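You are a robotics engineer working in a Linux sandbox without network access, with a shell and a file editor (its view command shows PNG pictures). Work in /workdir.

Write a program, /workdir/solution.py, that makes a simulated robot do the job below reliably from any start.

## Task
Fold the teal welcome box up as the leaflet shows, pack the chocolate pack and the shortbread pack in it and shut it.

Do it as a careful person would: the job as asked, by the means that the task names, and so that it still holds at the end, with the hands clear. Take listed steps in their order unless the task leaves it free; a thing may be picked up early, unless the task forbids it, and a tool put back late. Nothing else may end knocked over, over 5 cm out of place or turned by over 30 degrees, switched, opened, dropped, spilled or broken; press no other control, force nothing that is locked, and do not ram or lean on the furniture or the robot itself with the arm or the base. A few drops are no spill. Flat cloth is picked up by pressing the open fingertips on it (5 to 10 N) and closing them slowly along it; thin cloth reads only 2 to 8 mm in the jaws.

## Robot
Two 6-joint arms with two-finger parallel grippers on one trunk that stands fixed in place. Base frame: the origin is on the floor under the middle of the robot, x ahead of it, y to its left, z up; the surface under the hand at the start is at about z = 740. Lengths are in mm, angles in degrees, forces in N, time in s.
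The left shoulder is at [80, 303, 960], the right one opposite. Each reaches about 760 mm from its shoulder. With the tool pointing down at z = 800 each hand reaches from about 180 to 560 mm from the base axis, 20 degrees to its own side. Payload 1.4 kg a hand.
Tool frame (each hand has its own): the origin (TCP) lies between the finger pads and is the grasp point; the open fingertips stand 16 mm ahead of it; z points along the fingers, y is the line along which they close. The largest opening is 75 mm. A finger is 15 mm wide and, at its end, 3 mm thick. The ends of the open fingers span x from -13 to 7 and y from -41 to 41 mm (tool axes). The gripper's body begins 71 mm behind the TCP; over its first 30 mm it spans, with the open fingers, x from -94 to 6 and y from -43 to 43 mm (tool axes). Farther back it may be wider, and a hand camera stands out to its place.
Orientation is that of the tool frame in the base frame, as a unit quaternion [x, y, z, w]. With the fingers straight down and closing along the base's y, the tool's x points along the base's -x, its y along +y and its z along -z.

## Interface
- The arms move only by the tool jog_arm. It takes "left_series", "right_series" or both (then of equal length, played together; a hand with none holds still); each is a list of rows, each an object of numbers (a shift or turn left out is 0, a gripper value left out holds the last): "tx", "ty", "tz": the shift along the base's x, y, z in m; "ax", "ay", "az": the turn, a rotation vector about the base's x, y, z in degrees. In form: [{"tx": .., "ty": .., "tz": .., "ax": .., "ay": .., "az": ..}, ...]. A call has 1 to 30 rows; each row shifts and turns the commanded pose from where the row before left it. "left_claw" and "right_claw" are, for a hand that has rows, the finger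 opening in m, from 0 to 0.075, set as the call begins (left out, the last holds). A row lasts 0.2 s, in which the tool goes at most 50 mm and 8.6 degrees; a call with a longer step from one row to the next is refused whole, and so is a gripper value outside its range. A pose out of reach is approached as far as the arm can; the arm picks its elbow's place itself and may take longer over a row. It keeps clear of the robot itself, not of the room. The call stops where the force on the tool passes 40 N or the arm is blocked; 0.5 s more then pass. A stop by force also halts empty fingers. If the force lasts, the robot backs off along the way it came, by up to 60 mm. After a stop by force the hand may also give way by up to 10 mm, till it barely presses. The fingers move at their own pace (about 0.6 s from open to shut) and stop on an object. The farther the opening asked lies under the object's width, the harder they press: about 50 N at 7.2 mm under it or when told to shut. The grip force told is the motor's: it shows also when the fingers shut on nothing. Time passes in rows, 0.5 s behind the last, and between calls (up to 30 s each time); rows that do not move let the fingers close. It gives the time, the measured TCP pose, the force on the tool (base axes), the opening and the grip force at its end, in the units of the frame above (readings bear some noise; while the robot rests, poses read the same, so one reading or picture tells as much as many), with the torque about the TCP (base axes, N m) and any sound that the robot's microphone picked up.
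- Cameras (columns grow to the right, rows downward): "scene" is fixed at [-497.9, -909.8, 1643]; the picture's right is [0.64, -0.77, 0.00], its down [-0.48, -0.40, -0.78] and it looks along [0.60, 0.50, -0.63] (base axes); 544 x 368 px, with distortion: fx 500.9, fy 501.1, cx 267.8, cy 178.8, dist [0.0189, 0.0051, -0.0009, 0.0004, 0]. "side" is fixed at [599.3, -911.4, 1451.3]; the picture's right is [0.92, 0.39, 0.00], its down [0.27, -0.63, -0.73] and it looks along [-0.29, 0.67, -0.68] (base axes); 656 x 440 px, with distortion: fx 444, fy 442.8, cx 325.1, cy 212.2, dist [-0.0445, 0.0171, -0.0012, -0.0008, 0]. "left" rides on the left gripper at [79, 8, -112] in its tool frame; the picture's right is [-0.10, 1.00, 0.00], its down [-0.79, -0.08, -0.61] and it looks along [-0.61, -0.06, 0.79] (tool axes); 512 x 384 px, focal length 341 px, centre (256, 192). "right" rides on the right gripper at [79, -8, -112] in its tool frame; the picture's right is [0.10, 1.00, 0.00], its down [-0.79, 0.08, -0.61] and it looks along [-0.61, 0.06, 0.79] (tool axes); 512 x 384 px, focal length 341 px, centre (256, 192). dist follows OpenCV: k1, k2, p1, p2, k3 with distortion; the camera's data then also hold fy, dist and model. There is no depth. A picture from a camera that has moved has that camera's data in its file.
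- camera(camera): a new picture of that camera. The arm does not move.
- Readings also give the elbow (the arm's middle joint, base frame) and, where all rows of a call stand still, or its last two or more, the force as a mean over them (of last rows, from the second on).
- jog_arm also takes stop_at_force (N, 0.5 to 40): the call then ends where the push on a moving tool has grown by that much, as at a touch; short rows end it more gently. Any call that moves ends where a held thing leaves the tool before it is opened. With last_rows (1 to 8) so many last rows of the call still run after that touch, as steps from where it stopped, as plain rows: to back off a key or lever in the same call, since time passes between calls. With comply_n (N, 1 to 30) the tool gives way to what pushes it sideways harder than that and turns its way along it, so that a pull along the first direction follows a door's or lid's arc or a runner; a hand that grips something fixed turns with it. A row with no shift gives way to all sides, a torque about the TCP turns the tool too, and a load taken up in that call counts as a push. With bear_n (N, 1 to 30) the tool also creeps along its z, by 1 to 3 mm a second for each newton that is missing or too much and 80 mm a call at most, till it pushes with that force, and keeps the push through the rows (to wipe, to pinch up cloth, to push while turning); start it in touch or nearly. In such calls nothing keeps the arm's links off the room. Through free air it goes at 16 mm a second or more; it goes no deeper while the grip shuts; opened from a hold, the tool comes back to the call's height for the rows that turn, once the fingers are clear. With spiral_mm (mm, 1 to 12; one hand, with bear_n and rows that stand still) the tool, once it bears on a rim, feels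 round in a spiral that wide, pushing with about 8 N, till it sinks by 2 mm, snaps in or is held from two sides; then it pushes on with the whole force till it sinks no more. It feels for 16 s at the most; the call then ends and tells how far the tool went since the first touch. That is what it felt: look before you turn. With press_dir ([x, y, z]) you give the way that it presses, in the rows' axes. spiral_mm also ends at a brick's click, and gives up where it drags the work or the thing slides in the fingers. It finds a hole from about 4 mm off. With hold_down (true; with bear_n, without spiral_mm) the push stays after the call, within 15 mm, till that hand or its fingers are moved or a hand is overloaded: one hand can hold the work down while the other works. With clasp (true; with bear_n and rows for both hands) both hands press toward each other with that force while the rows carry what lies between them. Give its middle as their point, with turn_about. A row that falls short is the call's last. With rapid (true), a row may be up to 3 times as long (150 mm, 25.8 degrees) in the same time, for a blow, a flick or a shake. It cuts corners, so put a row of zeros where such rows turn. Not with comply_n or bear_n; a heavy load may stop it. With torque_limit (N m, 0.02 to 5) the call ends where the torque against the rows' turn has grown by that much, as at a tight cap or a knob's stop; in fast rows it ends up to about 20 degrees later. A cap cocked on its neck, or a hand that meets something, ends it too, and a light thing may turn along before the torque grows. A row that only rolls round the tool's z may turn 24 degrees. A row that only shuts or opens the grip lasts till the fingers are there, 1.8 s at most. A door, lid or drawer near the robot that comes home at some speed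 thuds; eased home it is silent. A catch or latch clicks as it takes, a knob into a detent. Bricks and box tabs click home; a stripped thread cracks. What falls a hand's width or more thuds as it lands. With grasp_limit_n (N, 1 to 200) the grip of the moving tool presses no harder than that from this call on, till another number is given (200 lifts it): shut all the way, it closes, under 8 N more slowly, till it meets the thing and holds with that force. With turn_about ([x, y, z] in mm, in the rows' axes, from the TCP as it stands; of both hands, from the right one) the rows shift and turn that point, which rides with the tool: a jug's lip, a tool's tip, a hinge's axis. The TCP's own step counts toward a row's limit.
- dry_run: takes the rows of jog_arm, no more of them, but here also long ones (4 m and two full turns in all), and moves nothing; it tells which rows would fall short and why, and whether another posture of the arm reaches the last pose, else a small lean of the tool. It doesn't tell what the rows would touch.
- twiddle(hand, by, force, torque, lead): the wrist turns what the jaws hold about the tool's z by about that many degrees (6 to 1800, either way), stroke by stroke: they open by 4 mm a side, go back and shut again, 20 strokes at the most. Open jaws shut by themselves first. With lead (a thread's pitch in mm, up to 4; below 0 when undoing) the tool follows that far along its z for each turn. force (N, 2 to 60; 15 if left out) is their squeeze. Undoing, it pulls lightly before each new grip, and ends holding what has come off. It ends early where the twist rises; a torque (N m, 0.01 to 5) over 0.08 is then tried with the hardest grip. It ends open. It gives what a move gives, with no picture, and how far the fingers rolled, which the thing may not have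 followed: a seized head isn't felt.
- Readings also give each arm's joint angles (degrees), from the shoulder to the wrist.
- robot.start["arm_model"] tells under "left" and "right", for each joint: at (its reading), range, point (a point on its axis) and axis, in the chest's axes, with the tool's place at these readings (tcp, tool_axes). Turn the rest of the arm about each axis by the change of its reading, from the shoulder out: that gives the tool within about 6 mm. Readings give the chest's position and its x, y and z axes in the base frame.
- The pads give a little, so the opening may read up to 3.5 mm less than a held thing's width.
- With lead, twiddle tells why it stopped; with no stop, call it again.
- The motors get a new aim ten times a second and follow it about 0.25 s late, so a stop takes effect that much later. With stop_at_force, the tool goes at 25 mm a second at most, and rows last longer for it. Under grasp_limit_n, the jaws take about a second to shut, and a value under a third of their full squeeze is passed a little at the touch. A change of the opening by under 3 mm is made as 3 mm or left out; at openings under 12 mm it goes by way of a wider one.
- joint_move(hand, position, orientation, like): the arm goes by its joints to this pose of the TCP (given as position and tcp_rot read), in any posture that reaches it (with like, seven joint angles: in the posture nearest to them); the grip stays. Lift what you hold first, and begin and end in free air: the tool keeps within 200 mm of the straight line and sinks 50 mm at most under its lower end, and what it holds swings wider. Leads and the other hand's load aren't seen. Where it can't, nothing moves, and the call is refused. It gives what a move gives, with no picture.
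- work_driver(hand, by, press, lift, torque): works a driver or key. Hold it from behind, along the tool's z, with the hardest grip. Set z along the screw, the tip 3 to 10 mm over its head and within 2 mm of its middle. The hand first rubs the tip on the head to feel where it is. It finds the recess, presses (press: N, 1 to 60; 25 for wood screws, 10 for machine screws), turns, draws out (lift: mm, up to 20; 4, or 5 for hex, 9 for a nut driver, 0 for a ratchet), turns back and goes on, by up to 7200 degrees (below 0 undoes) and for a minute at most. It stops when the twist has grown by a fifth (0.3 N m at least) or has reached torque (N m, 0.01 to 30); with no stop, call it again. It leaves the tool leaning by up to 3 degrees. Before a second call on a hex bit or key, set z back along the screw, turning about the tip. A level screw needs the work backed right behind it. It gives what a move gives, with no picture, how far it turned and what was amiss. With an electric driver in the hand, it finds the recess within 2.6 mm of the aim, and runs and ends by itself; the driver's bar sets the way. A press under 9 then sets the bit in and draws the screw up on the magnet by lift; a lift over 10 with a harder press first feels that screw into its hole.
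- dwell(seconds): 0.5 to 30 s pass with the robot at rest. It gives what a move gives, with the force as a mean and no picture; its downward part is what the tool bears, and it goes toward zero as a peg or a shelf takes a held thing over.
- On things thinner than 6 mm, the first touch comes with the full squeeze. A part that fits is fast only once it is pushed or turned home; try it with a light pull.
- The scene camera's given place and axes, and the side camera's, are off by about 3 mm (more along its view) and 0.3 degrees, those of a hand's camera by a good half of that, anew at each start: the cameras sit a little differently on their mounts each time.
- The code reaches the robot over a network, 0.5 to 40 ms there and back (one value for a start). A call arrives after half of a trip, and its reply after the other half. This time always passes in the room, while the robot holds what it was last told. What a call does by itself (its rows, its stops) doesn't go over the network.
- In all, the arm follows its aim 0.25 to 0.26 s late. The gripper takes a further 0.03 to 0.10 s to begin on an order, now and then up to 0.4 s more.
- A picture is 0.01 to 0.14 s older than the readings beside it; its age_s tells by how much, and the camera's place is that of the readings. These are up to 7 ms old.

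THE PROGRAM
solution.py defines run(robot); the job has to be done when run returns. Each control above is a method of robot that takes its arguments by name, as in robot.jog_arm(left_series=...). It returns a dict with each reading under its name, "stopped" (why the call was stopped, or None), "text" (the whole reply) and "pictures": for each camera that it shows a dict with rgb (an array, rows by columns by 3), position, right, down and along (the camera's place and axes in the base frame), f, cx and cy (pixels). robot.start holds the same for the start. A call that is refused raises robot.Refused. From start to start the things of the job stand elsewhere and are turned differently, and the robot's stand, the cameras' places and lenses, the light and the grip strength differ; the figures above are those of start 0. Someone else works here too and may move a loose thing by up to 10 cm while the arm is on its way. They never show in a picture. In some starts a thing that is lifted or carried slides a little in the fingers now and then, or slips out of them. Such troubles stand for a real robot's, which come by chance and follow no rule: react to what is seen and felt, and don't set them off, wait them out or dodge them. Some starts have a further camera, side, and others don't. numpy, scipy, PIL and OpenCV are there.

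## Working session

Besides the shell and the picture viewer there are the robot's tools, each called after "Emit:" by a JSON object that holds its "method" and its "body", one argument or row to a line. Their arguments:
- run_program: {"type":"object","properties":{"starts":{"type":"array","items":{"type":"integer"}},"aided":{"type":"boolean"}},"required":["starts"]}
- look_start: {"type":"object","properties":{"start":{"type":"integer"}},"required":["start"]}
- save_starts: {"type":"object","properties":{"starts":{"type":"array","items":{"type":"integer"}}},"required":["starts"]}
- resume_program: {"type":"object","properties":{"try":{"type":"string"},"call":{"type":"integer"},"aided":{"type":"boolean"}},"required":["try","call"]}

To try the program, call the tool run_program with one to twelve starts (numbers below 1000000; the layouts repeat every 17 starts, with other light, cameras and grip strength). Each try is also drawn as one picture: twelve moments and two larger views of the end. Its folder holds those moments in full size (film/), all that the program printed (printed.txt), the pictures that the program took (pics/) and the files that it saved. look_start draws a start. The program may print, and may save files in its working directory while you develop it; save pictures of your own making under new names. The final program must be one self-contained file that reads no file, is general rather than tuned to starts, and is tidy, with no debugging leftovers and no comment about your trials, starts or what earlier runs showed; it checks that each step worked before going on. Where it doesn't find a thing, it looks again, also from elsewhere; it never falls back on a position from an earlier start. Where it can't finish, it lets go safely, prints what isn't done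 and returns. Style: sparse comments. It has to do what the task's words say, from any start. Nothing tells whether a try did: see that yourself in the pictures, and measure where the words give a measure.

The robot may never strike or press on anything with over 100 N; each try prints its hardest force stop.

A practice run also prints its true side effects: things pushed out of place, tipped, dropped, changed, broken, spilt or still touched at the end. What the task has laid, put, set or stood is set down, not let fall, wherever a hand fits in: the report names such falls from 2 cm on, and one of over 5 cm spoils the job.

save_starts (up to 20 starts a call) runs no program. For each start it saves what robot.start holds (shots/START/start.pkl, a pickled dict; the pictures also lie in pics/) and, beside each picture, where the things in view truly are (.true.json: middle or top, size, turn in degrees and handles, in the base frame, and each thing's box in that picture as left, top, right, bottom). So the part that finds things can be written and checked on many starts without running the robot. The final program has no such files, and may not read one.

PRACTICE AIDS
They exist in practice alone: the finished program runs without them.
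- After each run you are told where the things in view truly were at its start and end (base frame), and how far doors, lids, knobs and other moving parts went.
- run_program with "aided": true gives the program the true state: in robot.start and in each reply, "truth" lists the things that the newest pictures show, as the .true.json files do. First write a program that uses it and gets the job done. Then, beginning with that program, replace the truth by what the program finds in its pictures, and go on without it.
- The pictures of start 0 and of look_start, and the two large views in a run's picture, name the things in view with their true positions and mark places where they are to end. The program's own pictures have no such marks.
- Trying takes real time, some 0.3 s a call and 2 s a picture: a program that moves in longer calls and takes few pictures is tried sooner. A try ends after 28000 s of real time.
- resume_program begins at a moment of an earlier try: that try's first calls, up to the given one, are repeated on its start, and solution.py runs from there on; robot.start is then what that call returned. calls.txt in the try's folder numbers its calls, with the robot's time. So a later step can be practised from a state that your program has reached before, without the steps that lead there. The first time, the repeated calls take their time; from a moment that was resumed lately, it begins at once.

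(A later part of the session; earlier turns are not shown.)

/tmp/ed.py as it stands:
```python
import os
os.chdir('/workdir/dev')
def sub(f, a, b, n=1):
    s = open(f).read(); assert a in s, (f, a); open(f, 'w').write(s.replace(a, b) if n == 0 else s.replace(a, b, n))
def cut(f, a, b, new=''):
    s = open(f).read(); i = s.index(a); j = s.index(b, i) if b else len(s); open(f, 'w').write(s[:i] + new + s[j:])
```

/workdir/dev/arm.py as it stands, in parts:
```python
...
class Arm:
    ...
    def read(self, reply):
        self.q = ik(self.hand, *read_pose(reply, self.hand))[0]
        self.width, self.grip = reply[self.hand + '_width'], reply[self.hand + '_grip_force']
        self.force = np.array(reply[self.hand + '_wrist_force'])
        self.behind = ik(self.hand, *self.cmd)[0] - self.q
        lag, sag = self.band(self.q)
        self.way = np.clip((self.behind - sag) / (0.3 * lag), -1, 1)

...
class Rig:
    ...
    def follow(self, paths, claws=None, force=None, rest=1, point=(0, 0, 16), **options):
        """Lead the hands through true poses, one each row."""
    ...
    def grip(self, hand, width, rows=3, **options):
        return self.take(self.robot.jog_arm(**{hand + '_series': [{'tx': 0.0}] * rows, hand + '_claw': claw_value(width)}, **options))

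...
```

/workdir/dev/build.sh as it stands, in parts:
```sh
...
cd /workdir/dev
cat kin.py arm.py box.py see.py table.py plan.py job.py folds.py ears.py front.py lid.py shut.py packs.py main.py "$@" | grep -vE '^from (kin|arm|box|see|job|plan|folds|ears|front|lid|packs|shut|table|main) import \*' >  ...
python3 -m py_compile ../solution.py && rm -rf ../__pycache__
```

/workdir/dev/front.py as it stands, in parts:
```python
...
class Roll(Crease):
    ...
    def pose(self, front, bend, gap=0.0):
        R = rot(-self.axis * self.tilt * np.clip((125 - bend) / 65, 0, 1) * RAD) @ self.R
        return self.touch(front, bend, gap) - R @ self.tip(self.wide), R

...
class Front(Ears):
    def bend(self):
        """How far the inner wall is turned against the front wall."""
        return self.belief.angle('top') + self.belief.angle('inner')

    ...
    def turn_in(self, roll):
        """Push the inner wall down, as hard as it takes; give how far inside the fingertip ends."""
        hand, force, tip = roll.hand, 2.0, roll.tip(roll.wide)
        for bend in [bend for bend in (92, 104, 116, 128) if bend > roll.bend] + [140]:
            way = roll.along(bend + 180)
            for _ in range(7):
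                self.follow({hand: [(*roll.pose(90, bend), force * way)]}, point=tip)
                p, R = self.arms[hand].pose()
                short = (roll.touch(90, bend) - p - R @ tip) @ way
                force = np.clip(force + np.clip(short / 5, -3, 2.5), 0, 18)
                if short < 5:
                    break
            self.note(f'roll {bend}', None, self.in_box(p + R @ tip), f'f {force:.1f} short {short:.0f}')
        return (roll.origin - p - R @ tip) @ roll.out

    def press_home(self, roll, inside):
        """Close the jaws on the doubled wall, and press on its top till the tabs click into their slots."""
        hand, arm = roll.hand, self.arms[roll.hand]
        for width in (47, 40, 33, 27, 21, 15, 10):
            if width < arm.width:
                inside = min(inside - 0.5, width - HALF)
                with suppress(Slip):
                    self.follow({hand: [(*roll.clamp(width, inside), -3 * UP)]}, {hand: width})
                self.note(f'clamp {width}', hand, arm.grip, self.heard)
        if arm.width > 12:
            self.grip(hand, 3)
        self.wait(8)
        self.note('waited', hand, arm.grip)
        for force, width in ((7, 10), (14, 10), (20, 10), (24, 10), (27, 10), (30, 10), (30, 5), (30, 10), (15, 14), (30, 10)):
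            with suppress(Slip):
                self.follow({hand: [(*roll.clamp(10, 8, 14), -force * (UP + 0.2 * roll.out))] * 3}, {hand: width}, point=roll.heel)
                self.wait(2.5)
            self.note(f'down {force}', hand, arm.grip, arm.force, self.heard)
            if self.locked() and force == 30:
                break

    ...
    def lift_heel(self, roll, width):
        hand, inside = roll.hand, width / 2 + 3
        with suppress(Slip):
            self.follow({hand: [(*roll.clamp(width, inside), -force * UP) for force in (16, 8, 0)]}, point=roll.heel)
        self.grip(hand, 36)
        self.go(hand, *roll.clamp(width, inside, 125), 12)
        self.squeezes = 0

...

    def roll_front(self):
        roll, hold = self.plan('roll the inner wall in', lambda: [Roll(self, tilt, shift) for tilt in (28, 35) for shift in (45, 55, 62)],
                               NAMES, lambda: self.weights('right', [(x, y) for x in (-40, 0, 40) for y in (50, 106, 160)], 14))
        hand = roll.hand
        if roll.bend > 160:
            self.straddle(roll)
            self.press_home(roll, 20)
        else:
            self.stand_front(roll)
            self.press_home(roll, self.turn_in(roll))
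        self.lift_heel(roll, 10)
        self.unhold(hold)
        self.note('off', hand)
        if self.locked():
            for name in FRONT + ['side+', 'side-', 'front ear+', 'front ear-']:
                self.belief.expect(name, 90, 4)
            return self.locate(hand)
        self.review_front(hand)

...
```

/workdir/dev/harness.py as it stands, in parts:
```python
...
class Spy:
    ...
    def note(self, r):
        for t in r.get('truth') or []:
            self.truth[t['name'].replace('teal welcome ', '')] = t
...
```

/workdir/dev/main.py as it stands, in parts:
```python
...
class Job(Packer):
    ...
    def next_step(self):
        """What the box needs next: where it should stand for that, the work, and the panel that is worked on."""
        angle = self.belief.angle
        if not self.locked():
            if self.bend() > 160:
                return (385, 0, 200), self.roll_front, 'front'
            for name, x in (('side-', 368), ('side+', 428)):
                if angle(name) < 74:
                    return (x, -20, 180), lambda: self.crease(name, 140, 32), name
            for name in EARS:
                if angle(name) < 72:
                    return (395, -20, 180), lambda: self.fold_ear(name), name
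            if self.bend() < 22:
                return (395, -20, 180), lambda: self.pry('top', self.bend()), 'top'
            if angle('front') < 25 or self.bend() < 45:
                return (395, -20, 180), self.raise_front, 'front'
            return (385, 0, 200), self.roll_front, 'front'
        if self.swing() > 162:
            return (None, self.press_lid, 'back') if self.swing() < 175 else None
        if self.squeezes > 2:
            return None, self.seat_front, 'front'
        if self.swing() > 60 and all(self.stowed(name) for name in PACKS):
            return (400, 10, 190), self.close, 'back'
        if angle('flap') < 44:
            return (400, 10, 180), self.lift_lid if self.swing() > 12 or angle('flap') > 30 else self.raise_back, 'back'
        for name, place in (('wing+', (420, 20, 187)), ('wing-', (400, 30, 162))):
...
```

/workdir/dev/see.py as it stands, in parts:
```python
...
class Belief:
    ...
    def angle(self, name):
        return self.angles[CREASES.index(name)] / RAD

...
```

```bash
cd /workdir; dev/G 090_start0 170 '^look|checkpoint| nip|bear| over |short \[|sight|shut tip|stage|hook'
```

```text
740 review [289. 440. 461. 330. 169. 156. 337.] 391,28 y167 
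742 review [300. 561. 595. 395. 203. 151. 366.] 391,28 y167 
 seen front 51 true 54 in 2
 seen inner 51 true 65 in 4
750 review [-70. -85. -59. 23. 169. 55. 51. 52.] 391,28 y167 
 seen back 5 true 5 in 2
 seen lid -1 true -1 in 2
 seen flap 62 true 63 in 2
756 move the box ('left', 1, 0, 0, {'place': array([385. , 0. , 3.5])}) None 1 391,28 y167 
765 roll the inner wall in (28, 55) ('right', 30, 20, 180) 1 388,-9 y-160 
773 behind tip [ 59.9 -58.5 59.1] w 67.7 389,-9 y-160 z753 t8 side+=80 fear+=88 front=57 top=45 inner=63 back=8
774 stood tip [ 61. -63. 41.] w 46.8 389,-9 y-160 z751 t7 side+=92 side-=90 fear+=98 fear-=91 front=73 top=18 inner=103 back=7
775 roll 116 [ 56.1 -40.5 39.7] f 2.7 short 4 388,-9 y-160 z750 t6 fear-=88
776 roll 128 [ 56.2 -42.5 31.8] f 3.4 short 4 388,-9 y-160 z748 t5 side-=88 fear+=102 front=76 back=4
777 roll 140 [ 55.6 -44.5 23.5] f 4.3 short 4 388,-9 y-160 z744 t2 back=2
778 clamp 47 tip [ 60.8 -65.6 23.8] w 45.6 41.3 388,-9 y-160 z743 t1 front=80 top=3 inner=116
779 clamp 40 tip [ 61.6 -64.7 23.8] w 45.6 41.3 388,-9 y-160 z743 t1 
780 clamp 33 tip [ 60.9 -65.3 22.1] w 45.6 40.8 388,-9 y-160 z743 t1 
781 clamp 27 tip [ 60.6 -65.8 20.3] w 45.6 40.9 388,-9 y-160 
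782 clamp 21 tip [ 60.1 -66. 19.6] w 45.6 40.6 388,-9 y-160 
783 clamp 15 tip [ 60.2 -66.4 19.7] w 45.6 40.0 388,-9 y-160 
784 clamp 10 tip [ 60. -66.5 19.6] w 45.4 40.6 388,-8 y-160 
786 waited tip [ 60.1 -67. 19.4] w 45.1 48.9 388,-8 y-160 inner=118
788 down 7 tip [ 60.8 -66.9 18.7] w 45.1 48.1 [ 6. -4.8 9.8] 388,-8 y-160 fear+=100
790 down 14 tip [ 62.3 -65.8 17.2] w 44.4 45.3 [ 2.8 -1.5 13.1] 388,-8 y-160 top=1 inner=120
792 down 20 tip [ 62.7 -64.9 15.3] w 43.7 40.7 [ 0.5 1. 18.8] 388,-8 y-160 fear+=98 inner=122
794 down 24 tip [ 63. -65.7 14.1] w 43.4 40.0 [ 1.8 0.1 21.9] 388,-8 y-160 
796 down 27 tip [ 63.4 -65.3 13.6] w 43.2 49.2 [-0.2 1.2 25. ] 388,-8 y-160 fear+=96
798 down 30 tip [ 64.4 -66.8 12.2] w 43.0 48.0 [ 2. 1. 27.5] 388,-8 y-160 inner=124
800 down 30 tip [ 64.4 -66.9 11.9] w 42.7 46.3 [-0.3 1. 27.4] 388,-8 y-160 
802 down 30 tip [ 64.4 -66.8 11.8] w 42.5 45.5 [-0.6 0. 27.9] 388,-8 y-160 
804 down 15 tip [ 61.5 -66.3 13.8] w 42.5 45.2 [ 2. -2.4 15. ] 388,-8 y-160 fear+=94
806 down 30 tip [ 64.1 -66.4 10.4] w 42.0 43.2 [-0.5 1.3 27.9] 388,-8 y-160 fear+=89 front=81 inner=126
810 off tip [ 53.8 -81.8 123.7] w 45.1 382,21 y-162 z814 t27 side-=90 front=66 inner=118 back=17
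812 review [142. 96. 126. -10. 73. 30. 85.] 379,25 y-162 side+=76 side-=82 fear+=84 front=52 top=13 inner=75 back=11
814 review [186. 210. 243. 24. 93. 28. 205.] 379,25 y-162 fear-=81
816 review [209. 311. 356. 8. 187. -2. 287.] 379,25 y-162 
 seen front 91 true 52 in 4
830 TROUBLE the inner is not to be seen 379,25 y-162 
837 review [ 58. 109. 127. 13. 48. 10. 117.] 379,25 y-162 
839 review [201. 218. 267. 52. 94. 29. 248.] 379,25 y-162 
841 review [309. 336. 384. 62. 121. 40. 326.] 379,25 y-162 
 seen front 49 true 52 in 2
 seen inner 24 true 75 in 4
854 move the box ('left', 1, 0, 0, {'place': array([385. , 0. , 3.5])}) None 0.94 379,25 y-162 
862 roll the inner wall in (28, 55) ('right', 60, 40, 180) 1 390,-8 y-160 
870 behind tip [ 61.1 -58.4 58.3] w 67.7 390,-9 y-160 z752 t7 front=60 top=24 back=8
871 stood tip [ 62.2 -60.7 57.2] w 50.9 390,-9 y-160 z754 t9 side+=76 fear+=88 fear-=84 front=69 top=-5 inner=103
872 roll 92 [ 57. -39. 55.4] f 2.8 short 4 390,-9 y-160 z751 t7 fear+=91 front=72
873 roll 104 [ 57.1 -40.3 40.7] f 2.2 short -3 390,-9 y-160 z747 t4 side+=78 fear+=98 fear-=91 front=76 inner=105 back=4
874 roll 116 [ 57.1 -39.2 36.3] f 2.4 short 1 390,-8 y-160 z746 t3 side-=80 fear+=104 fear-=97 front=80
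876 roll 128 [ 55.9 -39.4 31. ] f 4.4 short 5 390,-8 y-160 z745 t2 side+=81 fear+=108 fear-=102 front=83 top=-4
880 roll 140 [ 56.7 -44.4 23.4] f 9.3 short 4 390,-8 y-160 side+=83 side-=82 fear-=100 front=82 top=1 back=0
881 clamp 47 tip [ 62.2 -73.8 22.3] w 49.0 11.1 389,-8 y-160 side+=85 fear+=95 fear-=87 front=70 top=15 inner=97
882 clamp 40 tip [ 63. -74.5 22.7] w 48.5 47.6 389,-8 y-160 side-=84
883 clamp 33 tip [ 62.2 -73.4 22.5] w 48.5 47.2 389,-8 y-160 inner=99
884 clamp 27 tip [ 61.7 -73.9 22. ] w 48.5 47.4 389,-8 y-160 
885 clamp 21 tip [ 61.4 -75.4 21.6] w 48.5 47.7 389,-8 y-160 
886 clamp 15 tip [ 61.2 -76. 21.5] w 48.5 47.5 389,-8 y-160 fear+=93
887 clamp 10 tip [ 60.9 -76.8 21.4] w 48.5 48.1 389,-8 y-160 front=68
889 waited tip [ 61.5 -77.7 20.8] w 48.5 47.8 389,-8 y-160 side+=86 fear+=90 front=66
891 down 7 tip [ 62.7 -78.3 20.3] w 48.5 47.8 [ 3.3 -1. 10.8] 389,-8 y-160 top=17
893 down 14 tip [ 63.8 -79.1 19.3] w 48.5 46.9 [ 4.5 0.1 15.9] 389,-8 y-160 fear+=87 front=64
895 down 20 tip [ 65.3 -79.9 18.3] w 48.5 47.5 [ 3.7 4.1 21.8] 389,-8 y-160 
897 down 24 tip [ 66.8 -80. 17.7] w 48.2 47.4 [ 4.2 4.5 25.2] 388,-8 y-160 front=62 top=18
899 down 27 tip [ 68.4 -81.8 16.9] w 48.2 47.4 [ 4. 4.4 26.3] 388,-8 y-160 
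901 down 30 tip [ 69.1 -82. 16.4] w 48.2 47.2 [ 4.8 4.4 29.4] 388,-8 y-160 side+=88
903 down 30 tip [ 69.2 -82.3 16.1] w 48.2 47.5 [ 5.3 4.5 28.4] 388,-8 y-160 
905 down 30 tip [ 69.3 -82.5 15.8] w 48.2 47.8 [ 4.8 4.5 29.3] 388,-8 y-160 top=20
907 down 15 tip [ 66.8 -81.4 17.8] w 48.2 46.6 [ 3. 2.4 16.6] 388,-8 y-160 front=60
909 down 30 tip [ 68.5 -81.9 15.5] w 48.2 47.0 [ 1.4 5.8 29.5] 388,-8 y-160 
913 off tip [ 60.3 -77.4 127.9] w 48.2 384,5 y-161 z801 t34 side+=76 side-=83 fear+=77 fear-=78 front=34 top=13 back=28 lid=2
915 review [ 71. 119. 17. 46. 76. 15. 115.] 380,16 y-161 front=41 inner=75 back=10 lid=-0
917 review [235. 275. 126. 136. 152. 49. 289.] 380,16 y-161 
919 review [326. 410. 296. 230. 261. 75. 463.] 380,16 y-161 
 seen front 36 true 41 in 2
 seen inner 51 true 75 in 4
925 move the box ('left', 1, 0, 0, {'place': array([385. , 0. , 3.5])}) None 1 380,16 y-161 
936 roll the inner wall in (28, 55) ('right', 60, 40, 180) 1 386,-4 y-160 
944 behind tip [ 61.6 -58.7 57.4] w 67.9 386,-5 y-160 z755 t9 fear+=84 front=56 top=20
945 stood tip [ 62.7 -64.1 51.1] w 47.5 386,-5 y-160 z757 t11 fear+=96 fear-=92 front=60 top=5 inner=101
946 roll 92 [ 57.6 -42.6 49.4] f 1.5 short -2 386,-5 y-160 z755 t9 side-=78 fear+=100 fear-=96 front=63
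947 roll 104 [ 57.7 -41.3 43. ] f 1.3 short -1 385,-5 y-160 z753 t8 side+=78 fear+=108 fear-=104 front=69
948 roll 116 [ 57.4 -41. 36.5] f 1.5 short 1 385,-5 y-160 z752 t7 side+=81 side-=81 fear+=116 fear-=112 front=74 back=7
949 roll 128 [ 57.7 -41. 32. ] f 2.4 short 5 385,-4 y-160 z751 t7 side+=83 side-=83 fear+=122 fear-=116 front=78
952 roll 140 [ 56.4 -43.9 22. ] f 5.7 short 4 385,-4 y-160 z746 t3 side+=86 side-=85 fear+=125 fear-=120 front=80 back=3
953 clamp 47 tip [ 62.2 -65.7 18.7] w 46.8 45.8 386,-4 y-160 z743 t1 side+=88 side-=87 fear+=128 fear-=123 front=83 top=-1 inner=107 back=1
954 clamp 40 tip [ 62.7 -65. 21.1] w 46.8 46.4 386,-4 y-160 z744 t2 
955 clamp 33 tip [ 61.7 -64.9 20.1] w 46.6 46.1 386,-4 y-160 z744 t2 
956 clamp 27 tip [ 61.2 -65.9 16.3] w 46.6 46.2 386,-4 y-160 
957 clamp 21 tip [ 61.2 -66.5 15. ] w 46.6 46.3 386,-4 y-160 
958 clamp 15 tip [ 61. -66.7 15. ] w 46.6 45.9 386,-4 y-160 
959 clamp 10 tip [ 61. -67.7 15.2] w 46.6 46.2 386,-4 y-160 fear+=127
961 waited tip [ 61.2 -69.4 14.8] w 46.6 45.8 385,-4 y-160 side+=90 side-=89 fear+=124 fear-=120 front=80 top=2
963 down 7 tip [ 61.9 -70.2 14. ] w 46.6 46.0 [ 2.6 -2.7 10.4] 385,-4 y-160 fear+=122 fear-=118
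965 down 14 tip [ 61.8 -70.5 13.1] w 46.6 46.0 [ 3.6 -1.9 14.8] 385,-4 y-160 front=78
967 down 20 tip [ 62.1 -70.9 12.4] w 46.6 45.5 [ 1.5 -0.1 20.8] 385,-4 y-160 fear+=120 fear-=116 top=4
969 down 24 tip [ 62.1 -71.7 11.7] w 46.6 45.7 [-1.4 1.1 23.5] 385,-4 y-160 front=76
971 down 27 tip [ 63.5 -73.5 10.4] w 46.6 45.8 [-1.5 1.8 26. ] 385,-4 y-160 side+=92 side-=91 fear+=118 fear-=114 top=6
973 down 30 tip [ 64.1 -75.4 8.9] w 46.6 45.6 [-1.2 2.5 28.5] 385,-4 y-160 front=74
975 down 30 tip [ 63.9 -75.7 8.9] w 46.6 45.6 [-2.6 1.5 28.7] 385,-4 y-160 fear+=116 fear-=112 top=8
977 down 30 tip [ 63.8 -76. 8.9] w 46.6 46.0 [-1.9 1.8 28.6] 386,-4 y-160 
979 down 15 tip [ 61.5 -74.3 11.8] w 46.6 45.5 [-1.3 1.1 17.2] 386,-4 y-160 fear+=113
981 down 30 tip [ 63.6 -76.2 8.5] w 46.6 45.9 [-2.4 2.3 28.6] 386,-4 y-160 
985 off tip [ 59.4 -78.9 125.6] w 46.6 378,12 y-161 z805 t37 side+=83 side-=85 fear+=86 fear-=84 front=34 top=11 inner=109 back=31 lid=3
987 review [118. 173. 135. 75. 61. 62. 178.] 374,24 y-161 side+=76 side-=82 front=44 inner=75 back=10 lid=-0
989 review [223. 326. 290. 135. 173. 116. 344.] 374,24 y-161 
991 review [354. 424. 419. 235. 268. 171. 480.] 374,24 y-161 
 seen front 39 true 44 in 2
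 seen inner 62 true 75 in 4
997 move the box ('left', 1, 0, 30, {'place': array([385. , 0. , 3.5])}) None 1 374,24 y-161 
1006 roll the inner wall in (28, 45) ('right', 30, 40, 180) 0.88 387,-5 y-160 
1014 behind tip [ 49.4 -61.1 57.2] w 68.2 389,-2 y-160 side-=79 fear+=88 fear-=87 front=80
1015 stood tip [ 50. -63. 55.6] w 49.9 389,-2 y-160 fear+=93 fear-=89 front=87 top=-14 inner=101
1017 roll 92 [ 44.5 -43.9 56.4] f 4.0 short 5 389,-2 y-160 side+=78 fear+=89 front=84 top=-9
1024 roll 104 [ 44.9 -46.3 50. ] f 12.4 short 5 389,-2 y-160 side+=80 top=-2 inner=103
1028 roll 116 [ 44.7 -48.3 43.5] f 16.7 short 4 388,-2 y-160 side+=82 side-=82 front=82 top=4
 ! 1029 jog_arm stopped in row 2 (left hand): the held thing left the tool
1029 TROUBLE stopped in row 2 (left hand): the held thing left the tool 385,5 y-162 side+=89 side-=89 front=90 top=42 inner=125
1038 review [214. 280. 204. 173. 226. 136. 303.] 386,8 y-164 side+=76 side-=82 fear+=84 fear-=81 front=50 top=13 inner=75 back=8
1040 review [357. 406. 352. 212. 348. 166. 463.] 386,8 y-164 
1042 review [590. 644. 586. 347. 584. 287. 703.] 386,8 y-164 
 seen front 44 true 50 in 2
 seen inner 62 true 75 in 4
1050 roll the inner wall in (28, 55) ('right', 30, 20, 180) 0.99 386,8 y-164 
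1058 behind tip [ 63.3 -57.7 62.3] w 67.7 386,7 y-163 z757 t11 side-=79 front=58 back=11
1059 stood tip [ 65.1 -63.9 51.2] w 47.8 386,6 y-163 z757 t11 fear+=97 fear-=90 front=62 top=4 inner=102
1060 roll 104 [ 59.6 -41.6 43.5] f 1.9 short -0 386,7 y-163 z753 t8 side+=78 fear+=108 fear-=100 front=69 back=8
1061 roll 116 [ 59.4 -40.9 38.8] f 2.4 short 3 386,7 y-163 z752 t8 side+=80 side-=81 fear+=115 fear-=106 front=74
1062 roll 128 [ 58.5 -42. 30.4] f 3.0 short 3 386,7 y-163 z749 t5 side+=83 side-=83 fear+=122 fear-=113 front=78 back=6
1063 roll 140 [ 58.5 -43.3 22.5] f 3.9 short 4 386,8 y-163 z745 t3 fear+=125 fear-=115 back=3
1064 clamp 47 tip [ 64.3 -65.9 18.1] w 47.0 46.6 386,8 y-164 z742 t1 side+=87 fear+=128 fear-=88 front=83 top=-0 inner=106 back=1
1065 clamp 40 tip [ 64.3 -65. 18.9] w 47.0 47.4 386,8 y-164 z743 t1 
1066 clamp 33 tip [ 64. -65.8 17.6] w 47.0 47.2 386,8 y-164 
1067 clamp 27 tip [ 63.6 -66.4 16.3] w 46.8 46.7 386,8 y-164 
1068 clamp 21 tip [ 63.4 -66.8 16.3] w 46.8 47.0 386,8 y-164 
1069 clamp 15 tip [ 63.2 -67.4 16.3] w 46.8 46.8 386,8 y-164 
1070 clamp 10 tip [ 63.3 -68.6 16.4] w 46.8 46.7 386,8 y-164 fear+=125 front=81
1072 waited tip [ 63.4 -70.7 16. ] w 46.8 46.9 386,8 y-164 side+=88 fear+=123 front=79 top=2
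1074 down 7 tip [ 64.2 -70.9 15.2] w 46.8 46.8 [ 4.6 -4. 9. ] 386,8 y-164 
1076 down 14 tip [ 64.6 -70.4 14.3] w 46.8 46.4 [ 4.7 -3.1 16.8] 386,8 y-164 fear+=121
1078 down 20 tip [ 65.6 -71.2 13.3] w 46.8 46.7 [ 2.7 -0.8 20.4] 386,8 y-164 front=76 top=4
1080 down 24 tip [ 67.2 -72.4 12.3] w 46.8 47.2 [ 4. -0.5 23.7] 386,8 y-164 side-=85
1082 down 27 tip [ 66.7 -73.6 11.9] w 46.8 46.4 [ 0.9 -0.1 26.2] 386,8 y-164 fear+=119
1084 down 30 tip [ 66.8 -74.8 10.3] w 46.8 46.0 [ 0.1 2.2 30.1] 386,8 y-164 side+=90 front=74 top=7
1086 down 30 tip [ 66.7 -75.4 10.3] w 46.8 47.1 [-0.9 2.1 28.5] 386,8 y-164 
1088 down 30 tip [ 66.6 -76. 10.1] w 46.8 46.7 [-1.1 2. 28.7] 386,8 y-164 fear+=117
1090 down 15 tip [ 63.4 -75. 12.9] w 46.8 46.7 [-2. 0.4 16.1] 386,8 y-164 side-=87 front=73 top=9 inner=107
1092 down 30 tip [ 66.7 -77. 9.4] w 46.8 46.9 [ 0.3 0.5 29.6] 386,8 y-164 
1096 off tip [ 59.2 -79. 127. ] w 46.8 380,26 y-165 z805 t36 side+=80 side-=83 fear+=83 fear-=79 front=37 back=30 lid=3
1098 review [145. 186. 183. 104. 146. -13. 210.] 376,38 y-165 side+=76 inner=75 back=10 lid=-0
1100 review [281. 288. 264. 195. 283. -62. 335.] 376,38 y-165 
1102 review [ 460. 382. 388. 300. 434. -102. 540.] 376,38 y-165 
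 seen front 39 true 37 in 2
 seen inner 46 true 75 in 4
1108 move the box ('left', 1, 0, 30, {'place': array([385. , 0. , 3.5])}) None 1 376,38 y-165 
1117 roll the inner wall in (28, 45) ('right', 30, 40, 180) 0.9 387,-2 y-160 
1125 behind tip [ 49.9 -61.6 56.9] w 68.2 388,0 y-160 side-=78 fear+=88 fear-=87 front=80
1126 stood tip [ 49.9 -62.6 53.5] w 50.4 388,0 y-160 fear+=98 fear-=89 front=87 top=-18 inner=104
1127 roll 92 [ 45.6 -41.4 55.8] f 2.8 short 4 388,0 y-160 top=-16
1132 roll 104 [ 45.4 -43.8 49.5] f 9.3 short 5 388,0 y-160 side+=79 front=85 top=-7
1137 roll 116 [ 45.1 -46.2 43. ] f 15.5 short 4 388,0 y-160 side+=82 side-=81 top=0
1139 roll 128 [ 47. -49.5 37. ] f 17.3 short 3 388,0 y-160 side+=85 front=83 top=4
 ! 1140 jog_arm stopped in row 2 (left hand): the held thing left the tool
1140 TROUBLE stopped in row 2 (left hand): the held thing left the tool 377,19 y-164 side+=89 side-=89 fear+=90 front=89 top=30 inner=124 back=8
1149 review [225. 176. 179. 148. 171. 124. 231.] 377,19 y-164 side+=75 side-=82 fear+=84 fear-=81 front=50 top=9 inner=75
1151 review [446. 345. 347. 238. 386. 227. 442.] 377,19 y-164 
1153 review [576. 431. 542. 284. 575. 297. 634.] 377,19 y-164 
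 seen front 50 true 50 in 4
 seen inner 58 true 75 in 4
1163 move the box ('left', 1, 0, 0, {'place': array([385. , 0. , 3.5])}) None 0.94 377,19 y-164 
1171 roll the inner wall in (28, 55) ('right', 60, 40, 180) 0.98 386,-4 y-160 
1179 behind tip [ 61.5 -58.3 57.8] w 67.9 387,-5 y-160 z753 t8 front=57
1180 stood tip [ 63.2 -65.2 52.1] w 47.5 386,-5 y-160 z757 t11 top=1 inner=97 back=11
1181 roll 92 [ 57.9 -45.6 45.2] f 0.7 short -7 386,-5 y-160 z753 t8 front=60 top=3 back=8
1182 roll 104 [ 58.5 -44.6 42.2] f 0.2 short -2 386,-4 y-160 z753 t8 fear+=89 fear-=84 front=65
1183 roll 116 [ 57.8 -42.8 36.9] f 0.2 short 0 386,-4 y-160 z751 t7 fear+=97 fear-=91 front=71
1184 roll 128 [ 57.6 -42.4 31.8] f 0.9 short 4 386,-4 y-160 z750 t6 side-=78 fear+=103 fear-=97 front=75 back=6
1186 roll 140 [ 56.7 -44.4 22.8] f 2.9 short 4 386,-4 y-160 z745 t3 side+=77 fear+=106 fear-=100 front=77 back=3
1187 clamp 47 tip [ 62.3 -68.1 17.2] w 47.8 6.4 386,-4 y-160 fear+=109 fear-=102 front=79 top=5 inner=95 back=0
1188 clamp 40 tip [ 62.2 -66.8 17.2] w 47.0 46.3 386,-4 y-160 top=3 inner=96
1189 clamp 33 tip [ 61.8 -67.6 17.6] w 47.0 46.5 386,-4 y-160 
1190 clamp 27 tip [ 61.5 -67.4 16.4] w 47.0 46.5 386,-4 y-160 
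1191 clamp 21 tip [ 61.2 -68.2 16.2] w 47.0 46.8 386,-3 y-160 
1192 clamp 15 tip [ 61.3 -69.6 16.1] w 47.3 46.3 386,-3 y-160 
1193 clamp 10 tip [ 61.1 -70.1 16.2] w 47.3 46.6 386,-3 y-160 side-=79 fear+=107 fear-=100 front=77
1195 waited tip [ 61.3 -72.8 15.5] w 47.3 46.7 386,-3 y-160 side+=80 fear+=104 fear-=97 front=74 top=7
1197 down 7 tip [ 61.9 -72.9 14.8] w 47.3 46.5 [ 4.1 -3.9 10.2] 386,-3 y-160 side-=81 fear-=95
1199 down 14 tip [ 62.4 -73.5 13.6] w 47.0 46.5 [ 0.6 -0.4 16. ] 386,-3 y-160 fear+=102 front=72 top=10
1201 down 20 tip [ 62.1 -79.3 10.3] w 47.0 46.5 [-0.9 0.3 20.4] 386,-3 y-160 side+=86 fear+=95 fear-=86 front=66 top=16
1203 down 24 tip [ 62. -80. 9.8] w 47.0 46.1 [-1.7 1.2 24.7] 386,-3 y-160 
1205 down 27 tip [ 62. -80.8 9. ] w 47.0 46.4 [-1. 1.1 26.1] 386,-3 y-160 
1207 down 30 tip [ 63. -81.7 8.2] w 47.0 46.2 [-1.1 1.5 27.9] 386,-3 y-160 fear+=93 front=64 top=18
1209 down 30 tip [ 62.9 -82.1 8. ] w 47.0 46.0 [-1.8 2.9 28.5] 386,-3 y-160 side+=87 inner=98
1211 down 30 tip [ 62.9 -82.7 7.7] w 47.0 46.2 [-1.7 3. 28.3] 386,-3 y-160 top=20
1213 down 15 tip [ 62.3 -82.4 9.1] w 47.0 46.1 [-3.6 2. 15.4] 386,-3 y-160 fear+=91 front=62
1215 down 30 tip [ 62.5 -83.2 6.8] w 47.0 46.4 [-2.5 3.5 29.1] 386,-3 y-160 side+=89 top=22
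1219 off tip [ 59.3 -76.6 127.4] w 47.0 380,14 y-161 z805 t36 side+=75 fear+=68 fear-=78 front=37 top=8 back=30 lid=3
1221 review [163. 175. 177. 74. 54. 58. 177.] 374,24 y-161 front=40 inner=75 back=10 lid=-0
1223 review [379. 383. 400. 130. 265. 99. 377.] 374,24 y-161 
1225 review [460. 476. 493. 206. 362. 174. 505.] 374,24 y-161 
 seen front 34 true 40 in 2
 seen inner 52 true 75 in 2
1229 move the box ('left', 1, 0, 30, {'place': array([395. , -20. , 3.1])}) None 1 374,24 y-161 
1238 arranged [0. 0. 0. 0. 0. 0. 0. 0. 0. 0. 0. 0. 0. 0. 0. 0. 0. 0. 0. 0. 0. 0. 0. 0.] 394,-18 y-179 
1238 TROUBLE no hand can turn the front ear+ 394,-18 y-179 
 seen front ear+ 69 true 70 in 2
1243 arranged [0. 0. 0. 0. 0. 0. 0. 0. 0. 0. 0. 0. 0. 0. 0. 0. 0. 0. 0. 0. 0. 0. 0. 0.] 394,-18 y-179 
1243 TROUBLE no hand can turn the front ear+ 394,-18 y-179 
 seen front ear+ 67 true 70 in 4
1250 move the box ('left', 1, 0, 0, {'place': array([428. , -20. , 3.1])}) None 1 394,-18 y-179 
1258 bend the side+ ('right', -1, 25, 0, 30, 32) None 1 426,-20 y-179 
 seen side+ 75 true 76 in 6
1289 move the box ('left', 1, 0, 0, {'place': array([395. , -20. , 3.1])}) None 1 435,-22 y180 
1298 arranged [0. 0. 0. 0. 0. 0. 0. 0. 0. 0. 0. 0. 0. 0. 0. 0. 0. 0. 0. 0. 0. 0. 0. 0.] 394,-24 y-180 
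1298 TROUBLE no hand can turn the front ear+ 394,-24 y-180 
END no hand can turn the front ear+
cpu 166 calls 1298 time 2617.4
```

```bash
cd /workdir/dev; python3 - <<'E'
exec(open('/tmp/ed.py').read())
sub('front.py','''                self.follow({hand: [(*roll.pose(90, bend), force * way)]}, point=tip)
''','''                with suppress(Slip):
                    self.follow({hand: [(*roll.pose(90, bend), force * way)]}, point=tip)
''')
sub('front.py','''                self.note(f'clamp {width}', hand, arm.grip, self.heard)
''','''                self.note(f'clamp {width}', hand, arm.grip, self.heard)
                if arm.width > 35 and arm.grip > 20:
                    return
''')
sub('front.py','''        self.grip(hand, 36)
''','''        self.grip(hand, max(36, self.arms[hand].width + 12))
''')
sub('front.py','''[(x, y) for x in (-40, 0, 40) for y in (50, 106, 160)], 14))''','''[(x, y) for x in (-40, 0, 40) for y in ys], force))''')
sub('front.py','''    def roll_front(self):
''','''    def roll_front(self):
        ys, force = ((50, 106, 160), 14) if self.bend() < 80 else ((10, 30, 50), 18)
''')
sub('main.py','''            for name, x in (('side-', 368), ('side+', 428)):''','''            if angle('front') > 25 and self.bend() > 45:
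                return (385, 0, 200), self.roll_front, 'front'
            for name, x in (('side-', 368), ('side+', 428)):''')
sub('main.py','''            if self.bend() > 160:
                return (385, 0, 200), self.roll_front, 'front'
            if angle('front') > 25 and self.bend() > 45:''','''            if self.bend() > 160 or angle('front') > 25 and self.bend() > 45:''')
sub('main.py','''            if angle('front') < 25 or self.bend() < 45:
                return (395, -20, 180), self.raise_front, 'front'
            return (385, 0, 200), self.roll_front, 'front'
''','''            return (395, -20, 180), self.raise_front, 'front'
''')
E
cd /workdir; f() { grep -v '^look' runs/086_start$1/log.txt | grep -B$3 -A1 "^$2 TROUBLE" | cut -c1-170 | sed 's/  */ /g'; echo; }; f 1 201 5; f 4 279 4; f 5 219 4; f 1 490 6; f 3 429 4
```

```text
197 roll 40 in -11.8 -6.7 out 25.1 22.5 w 44.0 g 9.9 F 13 T 357,-13 y-179 side-=52
198 roll 44 in -13.6 -6.8 out 20.9 24.2 w 43.4 g 8.0 F 13 T 355,-13 y-179 side-=56
199 roll 48 in -13.8 -7.5 out 18.5 25.8 w 43.4 g 7.7 F 13 T 355,-13 y-179 side-=60
200 held in -13.9 -7.4 out 18.2 26.1 w 43.4 g 7.4 F 12 T 355,-13 y-179 
 ! 201 jog_arm stopped in row 1 (left hand): the arm was blocked (hand on something outside); the commanded pose is now the measured one
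201 TROUBLE stopped in row 1 (left hand): the arm was blocked (hand on something outside) T 354,-12 y-179 side-=32
 seen side- 31 true 32 in 2

276 roll 32 in -9.4 -2.6 out 32.4 22.1 w 45.5 g 9.1 F 18 T 368,-20 y-179 side-=40
277 roll 36 in -9.3 -3.1 out 30.7 24.3 w 45.5 g 8.4 F 17 T 368,-20 y-179 side-=44
278 roll 40 in -7.4 -1.0 out 28.3 27.9 w 42.9 g 13.3 F 16 T 368,-20 y-179 side-=49
 ! 279 jog_arm stopped in row 1 (right hand): the arm was blocked (hand on something outside); the commanded pose is now the measured one
279 TROUBLE stopped in row 1 (right hand): the arm was blocked (hand on something outside) T 369,-19 y-179 side-=53
 seen side- 25 true 25 in 2

216 roll 28 in -10.9 -3.4 out 32.0 18.6 w 45.2 g 12.4 F 17 T 364,-25 y-179 side-=39
217 roll 32 in -11.0 -3.6 out 30.1 21.6 w 45.2 g 12.0 F 17 T 364,-25 y-179 side-=43
218 roll 36 in -11.1 -4.2 out 28.0 23.5 w 45.0 g 10.4 F 16 T 364,-25 y-179 side-=47
 ! 219 jog_arm stopped in row 1 (right hand): the arm was blocked; the commanded pose is now the measured one
219 TROUBLE stopped in row 1 (right hand): the arm was blocked T 364,-25 y-179 side-=52
 seen side- 24 true 24 in 2

485 bear -1.0 in -6.7 -4.0 out 54.3 -6.6 w 58.0 g 13.4 F 25 T 391,-9 y180 
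486 roll 16 in -9.1 -2.9 out 49.1 12.1 w 57.1 g 8.1 F 20 T 391,-10 y180 top=10 inner=14
487 roll 20 in -9.1 -2.9 out 47.3 16.3 w 56.6 g 6.4 F 21 T 391,-10 y180 top=13 inner=17
488 closed in -6.2 -2.7 out 47.4 16.2 w 53.8 g 7.9 F 20 T 391,-10 y180 
489 roll 24 in -6.5 -3.1 out 45.4 19.2 w 53.5 g 6.3 F 22 T 391,-10 y180 inner=20
 ! 490 jog_arm stopped in row 1 (left hand): the force on the tool passed its limit at 40 N (the readings are from after the stop); the commanded pose is now the measur
490 TROUBLE stopped in row 1 (left hand): the force on the tool passed its limit at 40 N (the readings are from after the stop) T 390,-13 y180 top=0 inner=4
 seen top 4 true 0 in 2

406 shut tip [99.6 -4.8 25.7] w 2.2 54.6 T 375,-22 y179 
407 stage 1 tip [ 68.5 -25.2 25.9] w 2.2 T 404,-18 y170 
411 bend the side+ ('right', -1, 12, 35, 36, 32) None 1 T 404,-18 y170 
 ! 429 jog_arm stopped in row 1 (right hand): the held thing left the tool; the commanded pose is now the measured one
429 TROUBLE stopped in row 1 (right hand): the held thing left the tool T 421,-25 y168 z743 t1 side+=101 fear+=30 front=-4 top=2
 seen side+ 75 true 76 in 2
```

```bash
cd /workdir/dev; ls; wc -l *.py; cat build.sh; cat main.py
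```

```text
G
L
M
X
a1.py
a10.py
a11.py
a12.py
a2.py
a3.py
a4.py
a5.py
a6.py
a7.py
a8.py
a9.py
arm.py
bak7
bak8
bak9
box.py
box0.py
build.sh
e1.py
e2.py
e3.py
ears.py
f1.py
folds.py
front.py
geo.py
harness.py
job.py
k0.py
kin.py
leaflets.pkl
lid.py
lift.py
main.py
mock.py
o1.py
o2.py
o3.py
off.py
old_box.py
old_ears6.py
old_folds.py
old_folds2.py
old_folds3.py
old_folds4.py
old_folds5.py
old_folds6.py
old_front6.py
old_see.py
old_shut1.py
packs.py
plan.py
pry.py
rect.py
see.py
sheet.py
shut.py
t1.py
t2.py
table.py
tr.py
vt.py
vt2.py
x0.py
x1.py
x10.py
x11.py
x12.py
x13.py
x14.py
x15.py
x16.py
x17.py
x18.py
x2.py
x20.py
x21.py
x22.py
x3.py
x4.py
x5.py
x6.py
x7.py
x8.py
x9.py
xb.py
xx.py
    23 a1.py
    13 a10.py
    16 a11.py
    16 a12.py
    24 a2.py
    28 a3.py
    26 a4.py
    24 a5.py
    17 a6.py
    25 a7.py
    12 a8.py
    10 a9.py
   301 arm.py
   125 box.py
    68 box0.py
    44 e1.py
    47 e2.py
    22 e3.py
    17 ears.py
    25 f1.py
   515 folds.py
   170 front.py
    43 geo.py
    72 harness.py
   207 job.py
    24 k0.py
    92 kin.py
    83 lid.py
    96 lift.py
   162 main.py
    46 mock.py
    14 o1.py
    12 o2.py
     7 o3.py
    16 off.py
    97 old_box.py
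    98 old_ears6.py
   171 old_folds.py
   208 old_folds2.py
   361 old_folds3.py
   374 old_folds4.py
   309 old_folds5.py
   379 old_folds6.py
   125 old_front6.py
   307 old_see.py
   116 old_shut1.py
   178 packs.py
   112 plan.py
    81 pry.py
    49 rect.py
   415 see.py
     8 sheet.py
   129 shut.py
    28 t1.py
    17 t2.py
   124 table.py
    11 tr.py
    30 vt.py
    23 vt2.py
    29 x0.py
    39 x1.py
    14 x10.py
     9 x11.py
    10 x12.py
     8 x13.py
     8 x14.py
    16 x15.py
    11 x16.py
     7 x17.py
    17 x18.py
    28 x2.py
     5 x20.py
     5 x21.py
     3 x22.py
    43 x3.py
    47 x4.py
    20 x5.py
    20 x6.py
    13 x7.py
    33 x8.py
    21 x9.py
    33 xb.py
     5 xx.py
  6636 total
#!/bin/bash
# usage: build.sh files...
cd /workdir/dev
cat kin.py arm.py box.py see.py table.py plan.py job.py folds.py ears.py front.py lid.py shut.py packs.py main.py "$@" | grep -vE '^from (kin|arm|box|see|job|plan|folds|ears|front|lid|packs|shut|table|main) import \*' > ../solution.py
python3 -m py_compile ../solution.py && rm -rf ../__pycache__
from packs import *

# ---------------------------------------------------------------- the job

EARS = ['front ear+', 'front ear-', 'back ear+', 'back ear-']


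class Job(Packer):
    def explore(self):
        """Find the leaflet and the blank, calibrate both arms on the blank, and find the table's rim and the packs."""
        fixed = [name for name in ('scene', 'side') if name in self.robot.start['pictures']]
        views = [self.belief.view(name, self.robot.start['pictures'][name]) for name in fixed]
        for tries in range(4):
            self.belief = Belief(self.arms, self.packs)
            for hand, sign in SIGN.items():
                if tries:
                    self.travel(hand, np.array([290, (380 - 90 * tries + 60) * sign, 1050]), leaning(0, 10, 180 - 25 * sign), 75)
                    views.append(self.belief.view(hand, self.picture(hand)))
                else:
                    self.park(hand)
            views += [self.belief.view(name, self.picture(name)) for name in fixed]
            leaflet, match = find_leaflet(views)
            self.fixtures = surface(leaflet_corners(leaflet if match > 0.25 else np.array([520, -150, 0.0])), 12)
            self.belief.place[:], share = find_blank(views)
            self.note('found', None, leaflet, round(match, 2), self.belief.place, round(share, 2))
            if share > 0.45 and all(self.calibrate(hand) for hand in SIGN):
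                break
            views = views[-len(fixed):]
        else:
            raise Trouble('the blank is not to be seen')
        self.look('scene')
        views = [self.peer('right', (300, -120), 340, OVERVIEW)]
        self.park('right')
        views += [self.peer('left', at, 340, OVERVIEW) for at in ((290, 130), (400, 400), (560, 130))]
        views = [view for view in views if view]
        self.rim = find_rim(views)
        if self.rim is None:
            raise Trouble('the table is not to be seen')
        self.note('rim', None, self.rim)
        for name in PACKS:
            if self.sight_pack(name, views) < 0.8:
                self.spot_pack(name)

    def calibrate(self, hand):
        self.park(OTHER[hand])
        seen = 0
        for tries in range(12):
            seen += self.survey(hand)
            if seen == 6:
                return True
            if tries > seen + 1:
                self.belief.loosen(8, 3)
                self.look('scene')
        return False

    def next_step(self):
        """What the box needs next: where it should stand for that, the work, and the panel that is worked on."""
        angle = self.belief.angle
        if not self.locked():
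            if self.bend() > 160 or angle('front') > 25 and self.bend() > 45:
                return (385, 0, 200), self.roll_front, 'front'
            for name, x in (('side-', 368), ('side+', 428)):
                if angle(name) < 74:
                    return (x, -20, 180), lambda: self.crease(name, 140, 32), name
            for name in EARS:
                if angle(name) < 72:
                    return (395, -20, 180), lambda: self.fold_ear(name), name
            if self.bend() < 22:
                return (395, -20, 180), lambda: self.pry('top', self.bend()), 'top'
            return (395, -20, 180), self.raise_front, 'front'
        if self.swing() > 162:
            return (None, self.press_lid, 'back') if self.swing() < 175 else None
        if self.squeezes > 2:
            return None, self.seat_front, 'front'
        if self.swing() > 60 and all(self.stowed(name) for name in PACKS):
            return (400, 10, 190), self.close, 'back'
        if angle('flap') < 44:
            return (400, 10, 180), self.lift_lid if self.swing() > 12 or angle('flap') > 30 else self.raise_back, 'back'
        for name, place in (('wing+', (420, 20, 187)), ('wing-', (400, 30, 162))):
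            if angle(name) < 48:
                return (place, lambda: self.fold_wing(name), name) if self.swing() > 15 else (None, self.lift_lid, 'back')
        for name in ('wing-', 'wing+'):
            if angle(name) < 84:
                return ((400, 10, 175), lambda: self.press_over(name, 150, 34), name) if self.swing() < 9 else (None, self.lay_lid, 'back')
        if self.swing() < 15:
            return (400, 10, 180), self.lift_lid, 'back'
        if self.squeezes:
            return None, self.seat_front, 'front'
        for name in sorted(PACKS, key=lambda name: name in self.loose()):
            if not self.stowed(name):
                return (400, 10, 180), lambda: self.stow(name), None
        return (400, 10, 190), self.close, 'back'

    def back_off(self, hand, rise):
        """Let go, and draw the fingers back along themselves, or else as nearly so as there is room."""
        arm, space = self.arms[hand], self.space(hand)
        if arm.width > 0.8:
            self.grip(hand, arm.width + 28)
        p, R = arm.pose()
        least = min(space.gaps(arm.q, arm.width)[1] - 3, 15)
        for back, up in ((90, rise), (60, rise + 20), (35, rise + 45), (0, 60), (20, 20)):
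            q, margin = arm.solve(p - back * R[:, 2] + up * UP, R)
            if margin > 0.03 and space.gaps(q, arm.width)[1] > least:
                return self.go(hand, p - back * R[:, 2] + up * UP, R, 10)

    def withdraw(self):
        """Take the hands clear, that one last which holds the box down."""
        for hand in sorted(SIGN, key=lambda hand: hand == self.holder):
            arm = self.arms[hand]
            for tries in range(4):
                try:
                    self.sync(arm)
                    if tries or self.space(hand).gaps(arm.q, arm.width)[0] < 60:
                        self.back_off(hand, 40 * bool(tries))
                    self.park(hand)
                    break
                except Trouble as trouble:
                    self.note('withdraw', None, trouble)

    def recover(self, name):
        self.withdraw()
        self.belief.loosen(10, 4, 4)
        if name == 'front' or self.locked() and self.swing() < 160:
            self.review_front('left')
        if name == 'back':
            self.review_lid('right')
        elif name and name != 'front':
            self.check('left' if name in FRONT + EARS[:2] else 'right', name, 20)
        else:
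            self.locate('left')

    def finish(self, until=lambda: False):
        troubles, name, done = 0, False, {}
        for _ in range(90):
            try:
                if name is not False:
                    self.recover(name)
                name = None
                if not self.locked():
                    self.clear_table()
                step = self.next_step()
                if step is None or until():
                    return
                place, work, panel = step
                done[panel] = done.get(panel, 0) + 1
                if done[panel] > REPEATS:
                    return self.note('LOOP', None, panel)
                if place:
                    self.bring(*place)
                name = panel
                work()
                name = False
                save(self, self.robot.n)
            except Trouble as trouble:
                self.note('TROUBLE', None, trouble)
                troubles += 1
                if troubles > TROUBLES:
                    raise
        raise Trouble('the work takes too many steps')


TROUBLES, REPEATS = 5, 9
```

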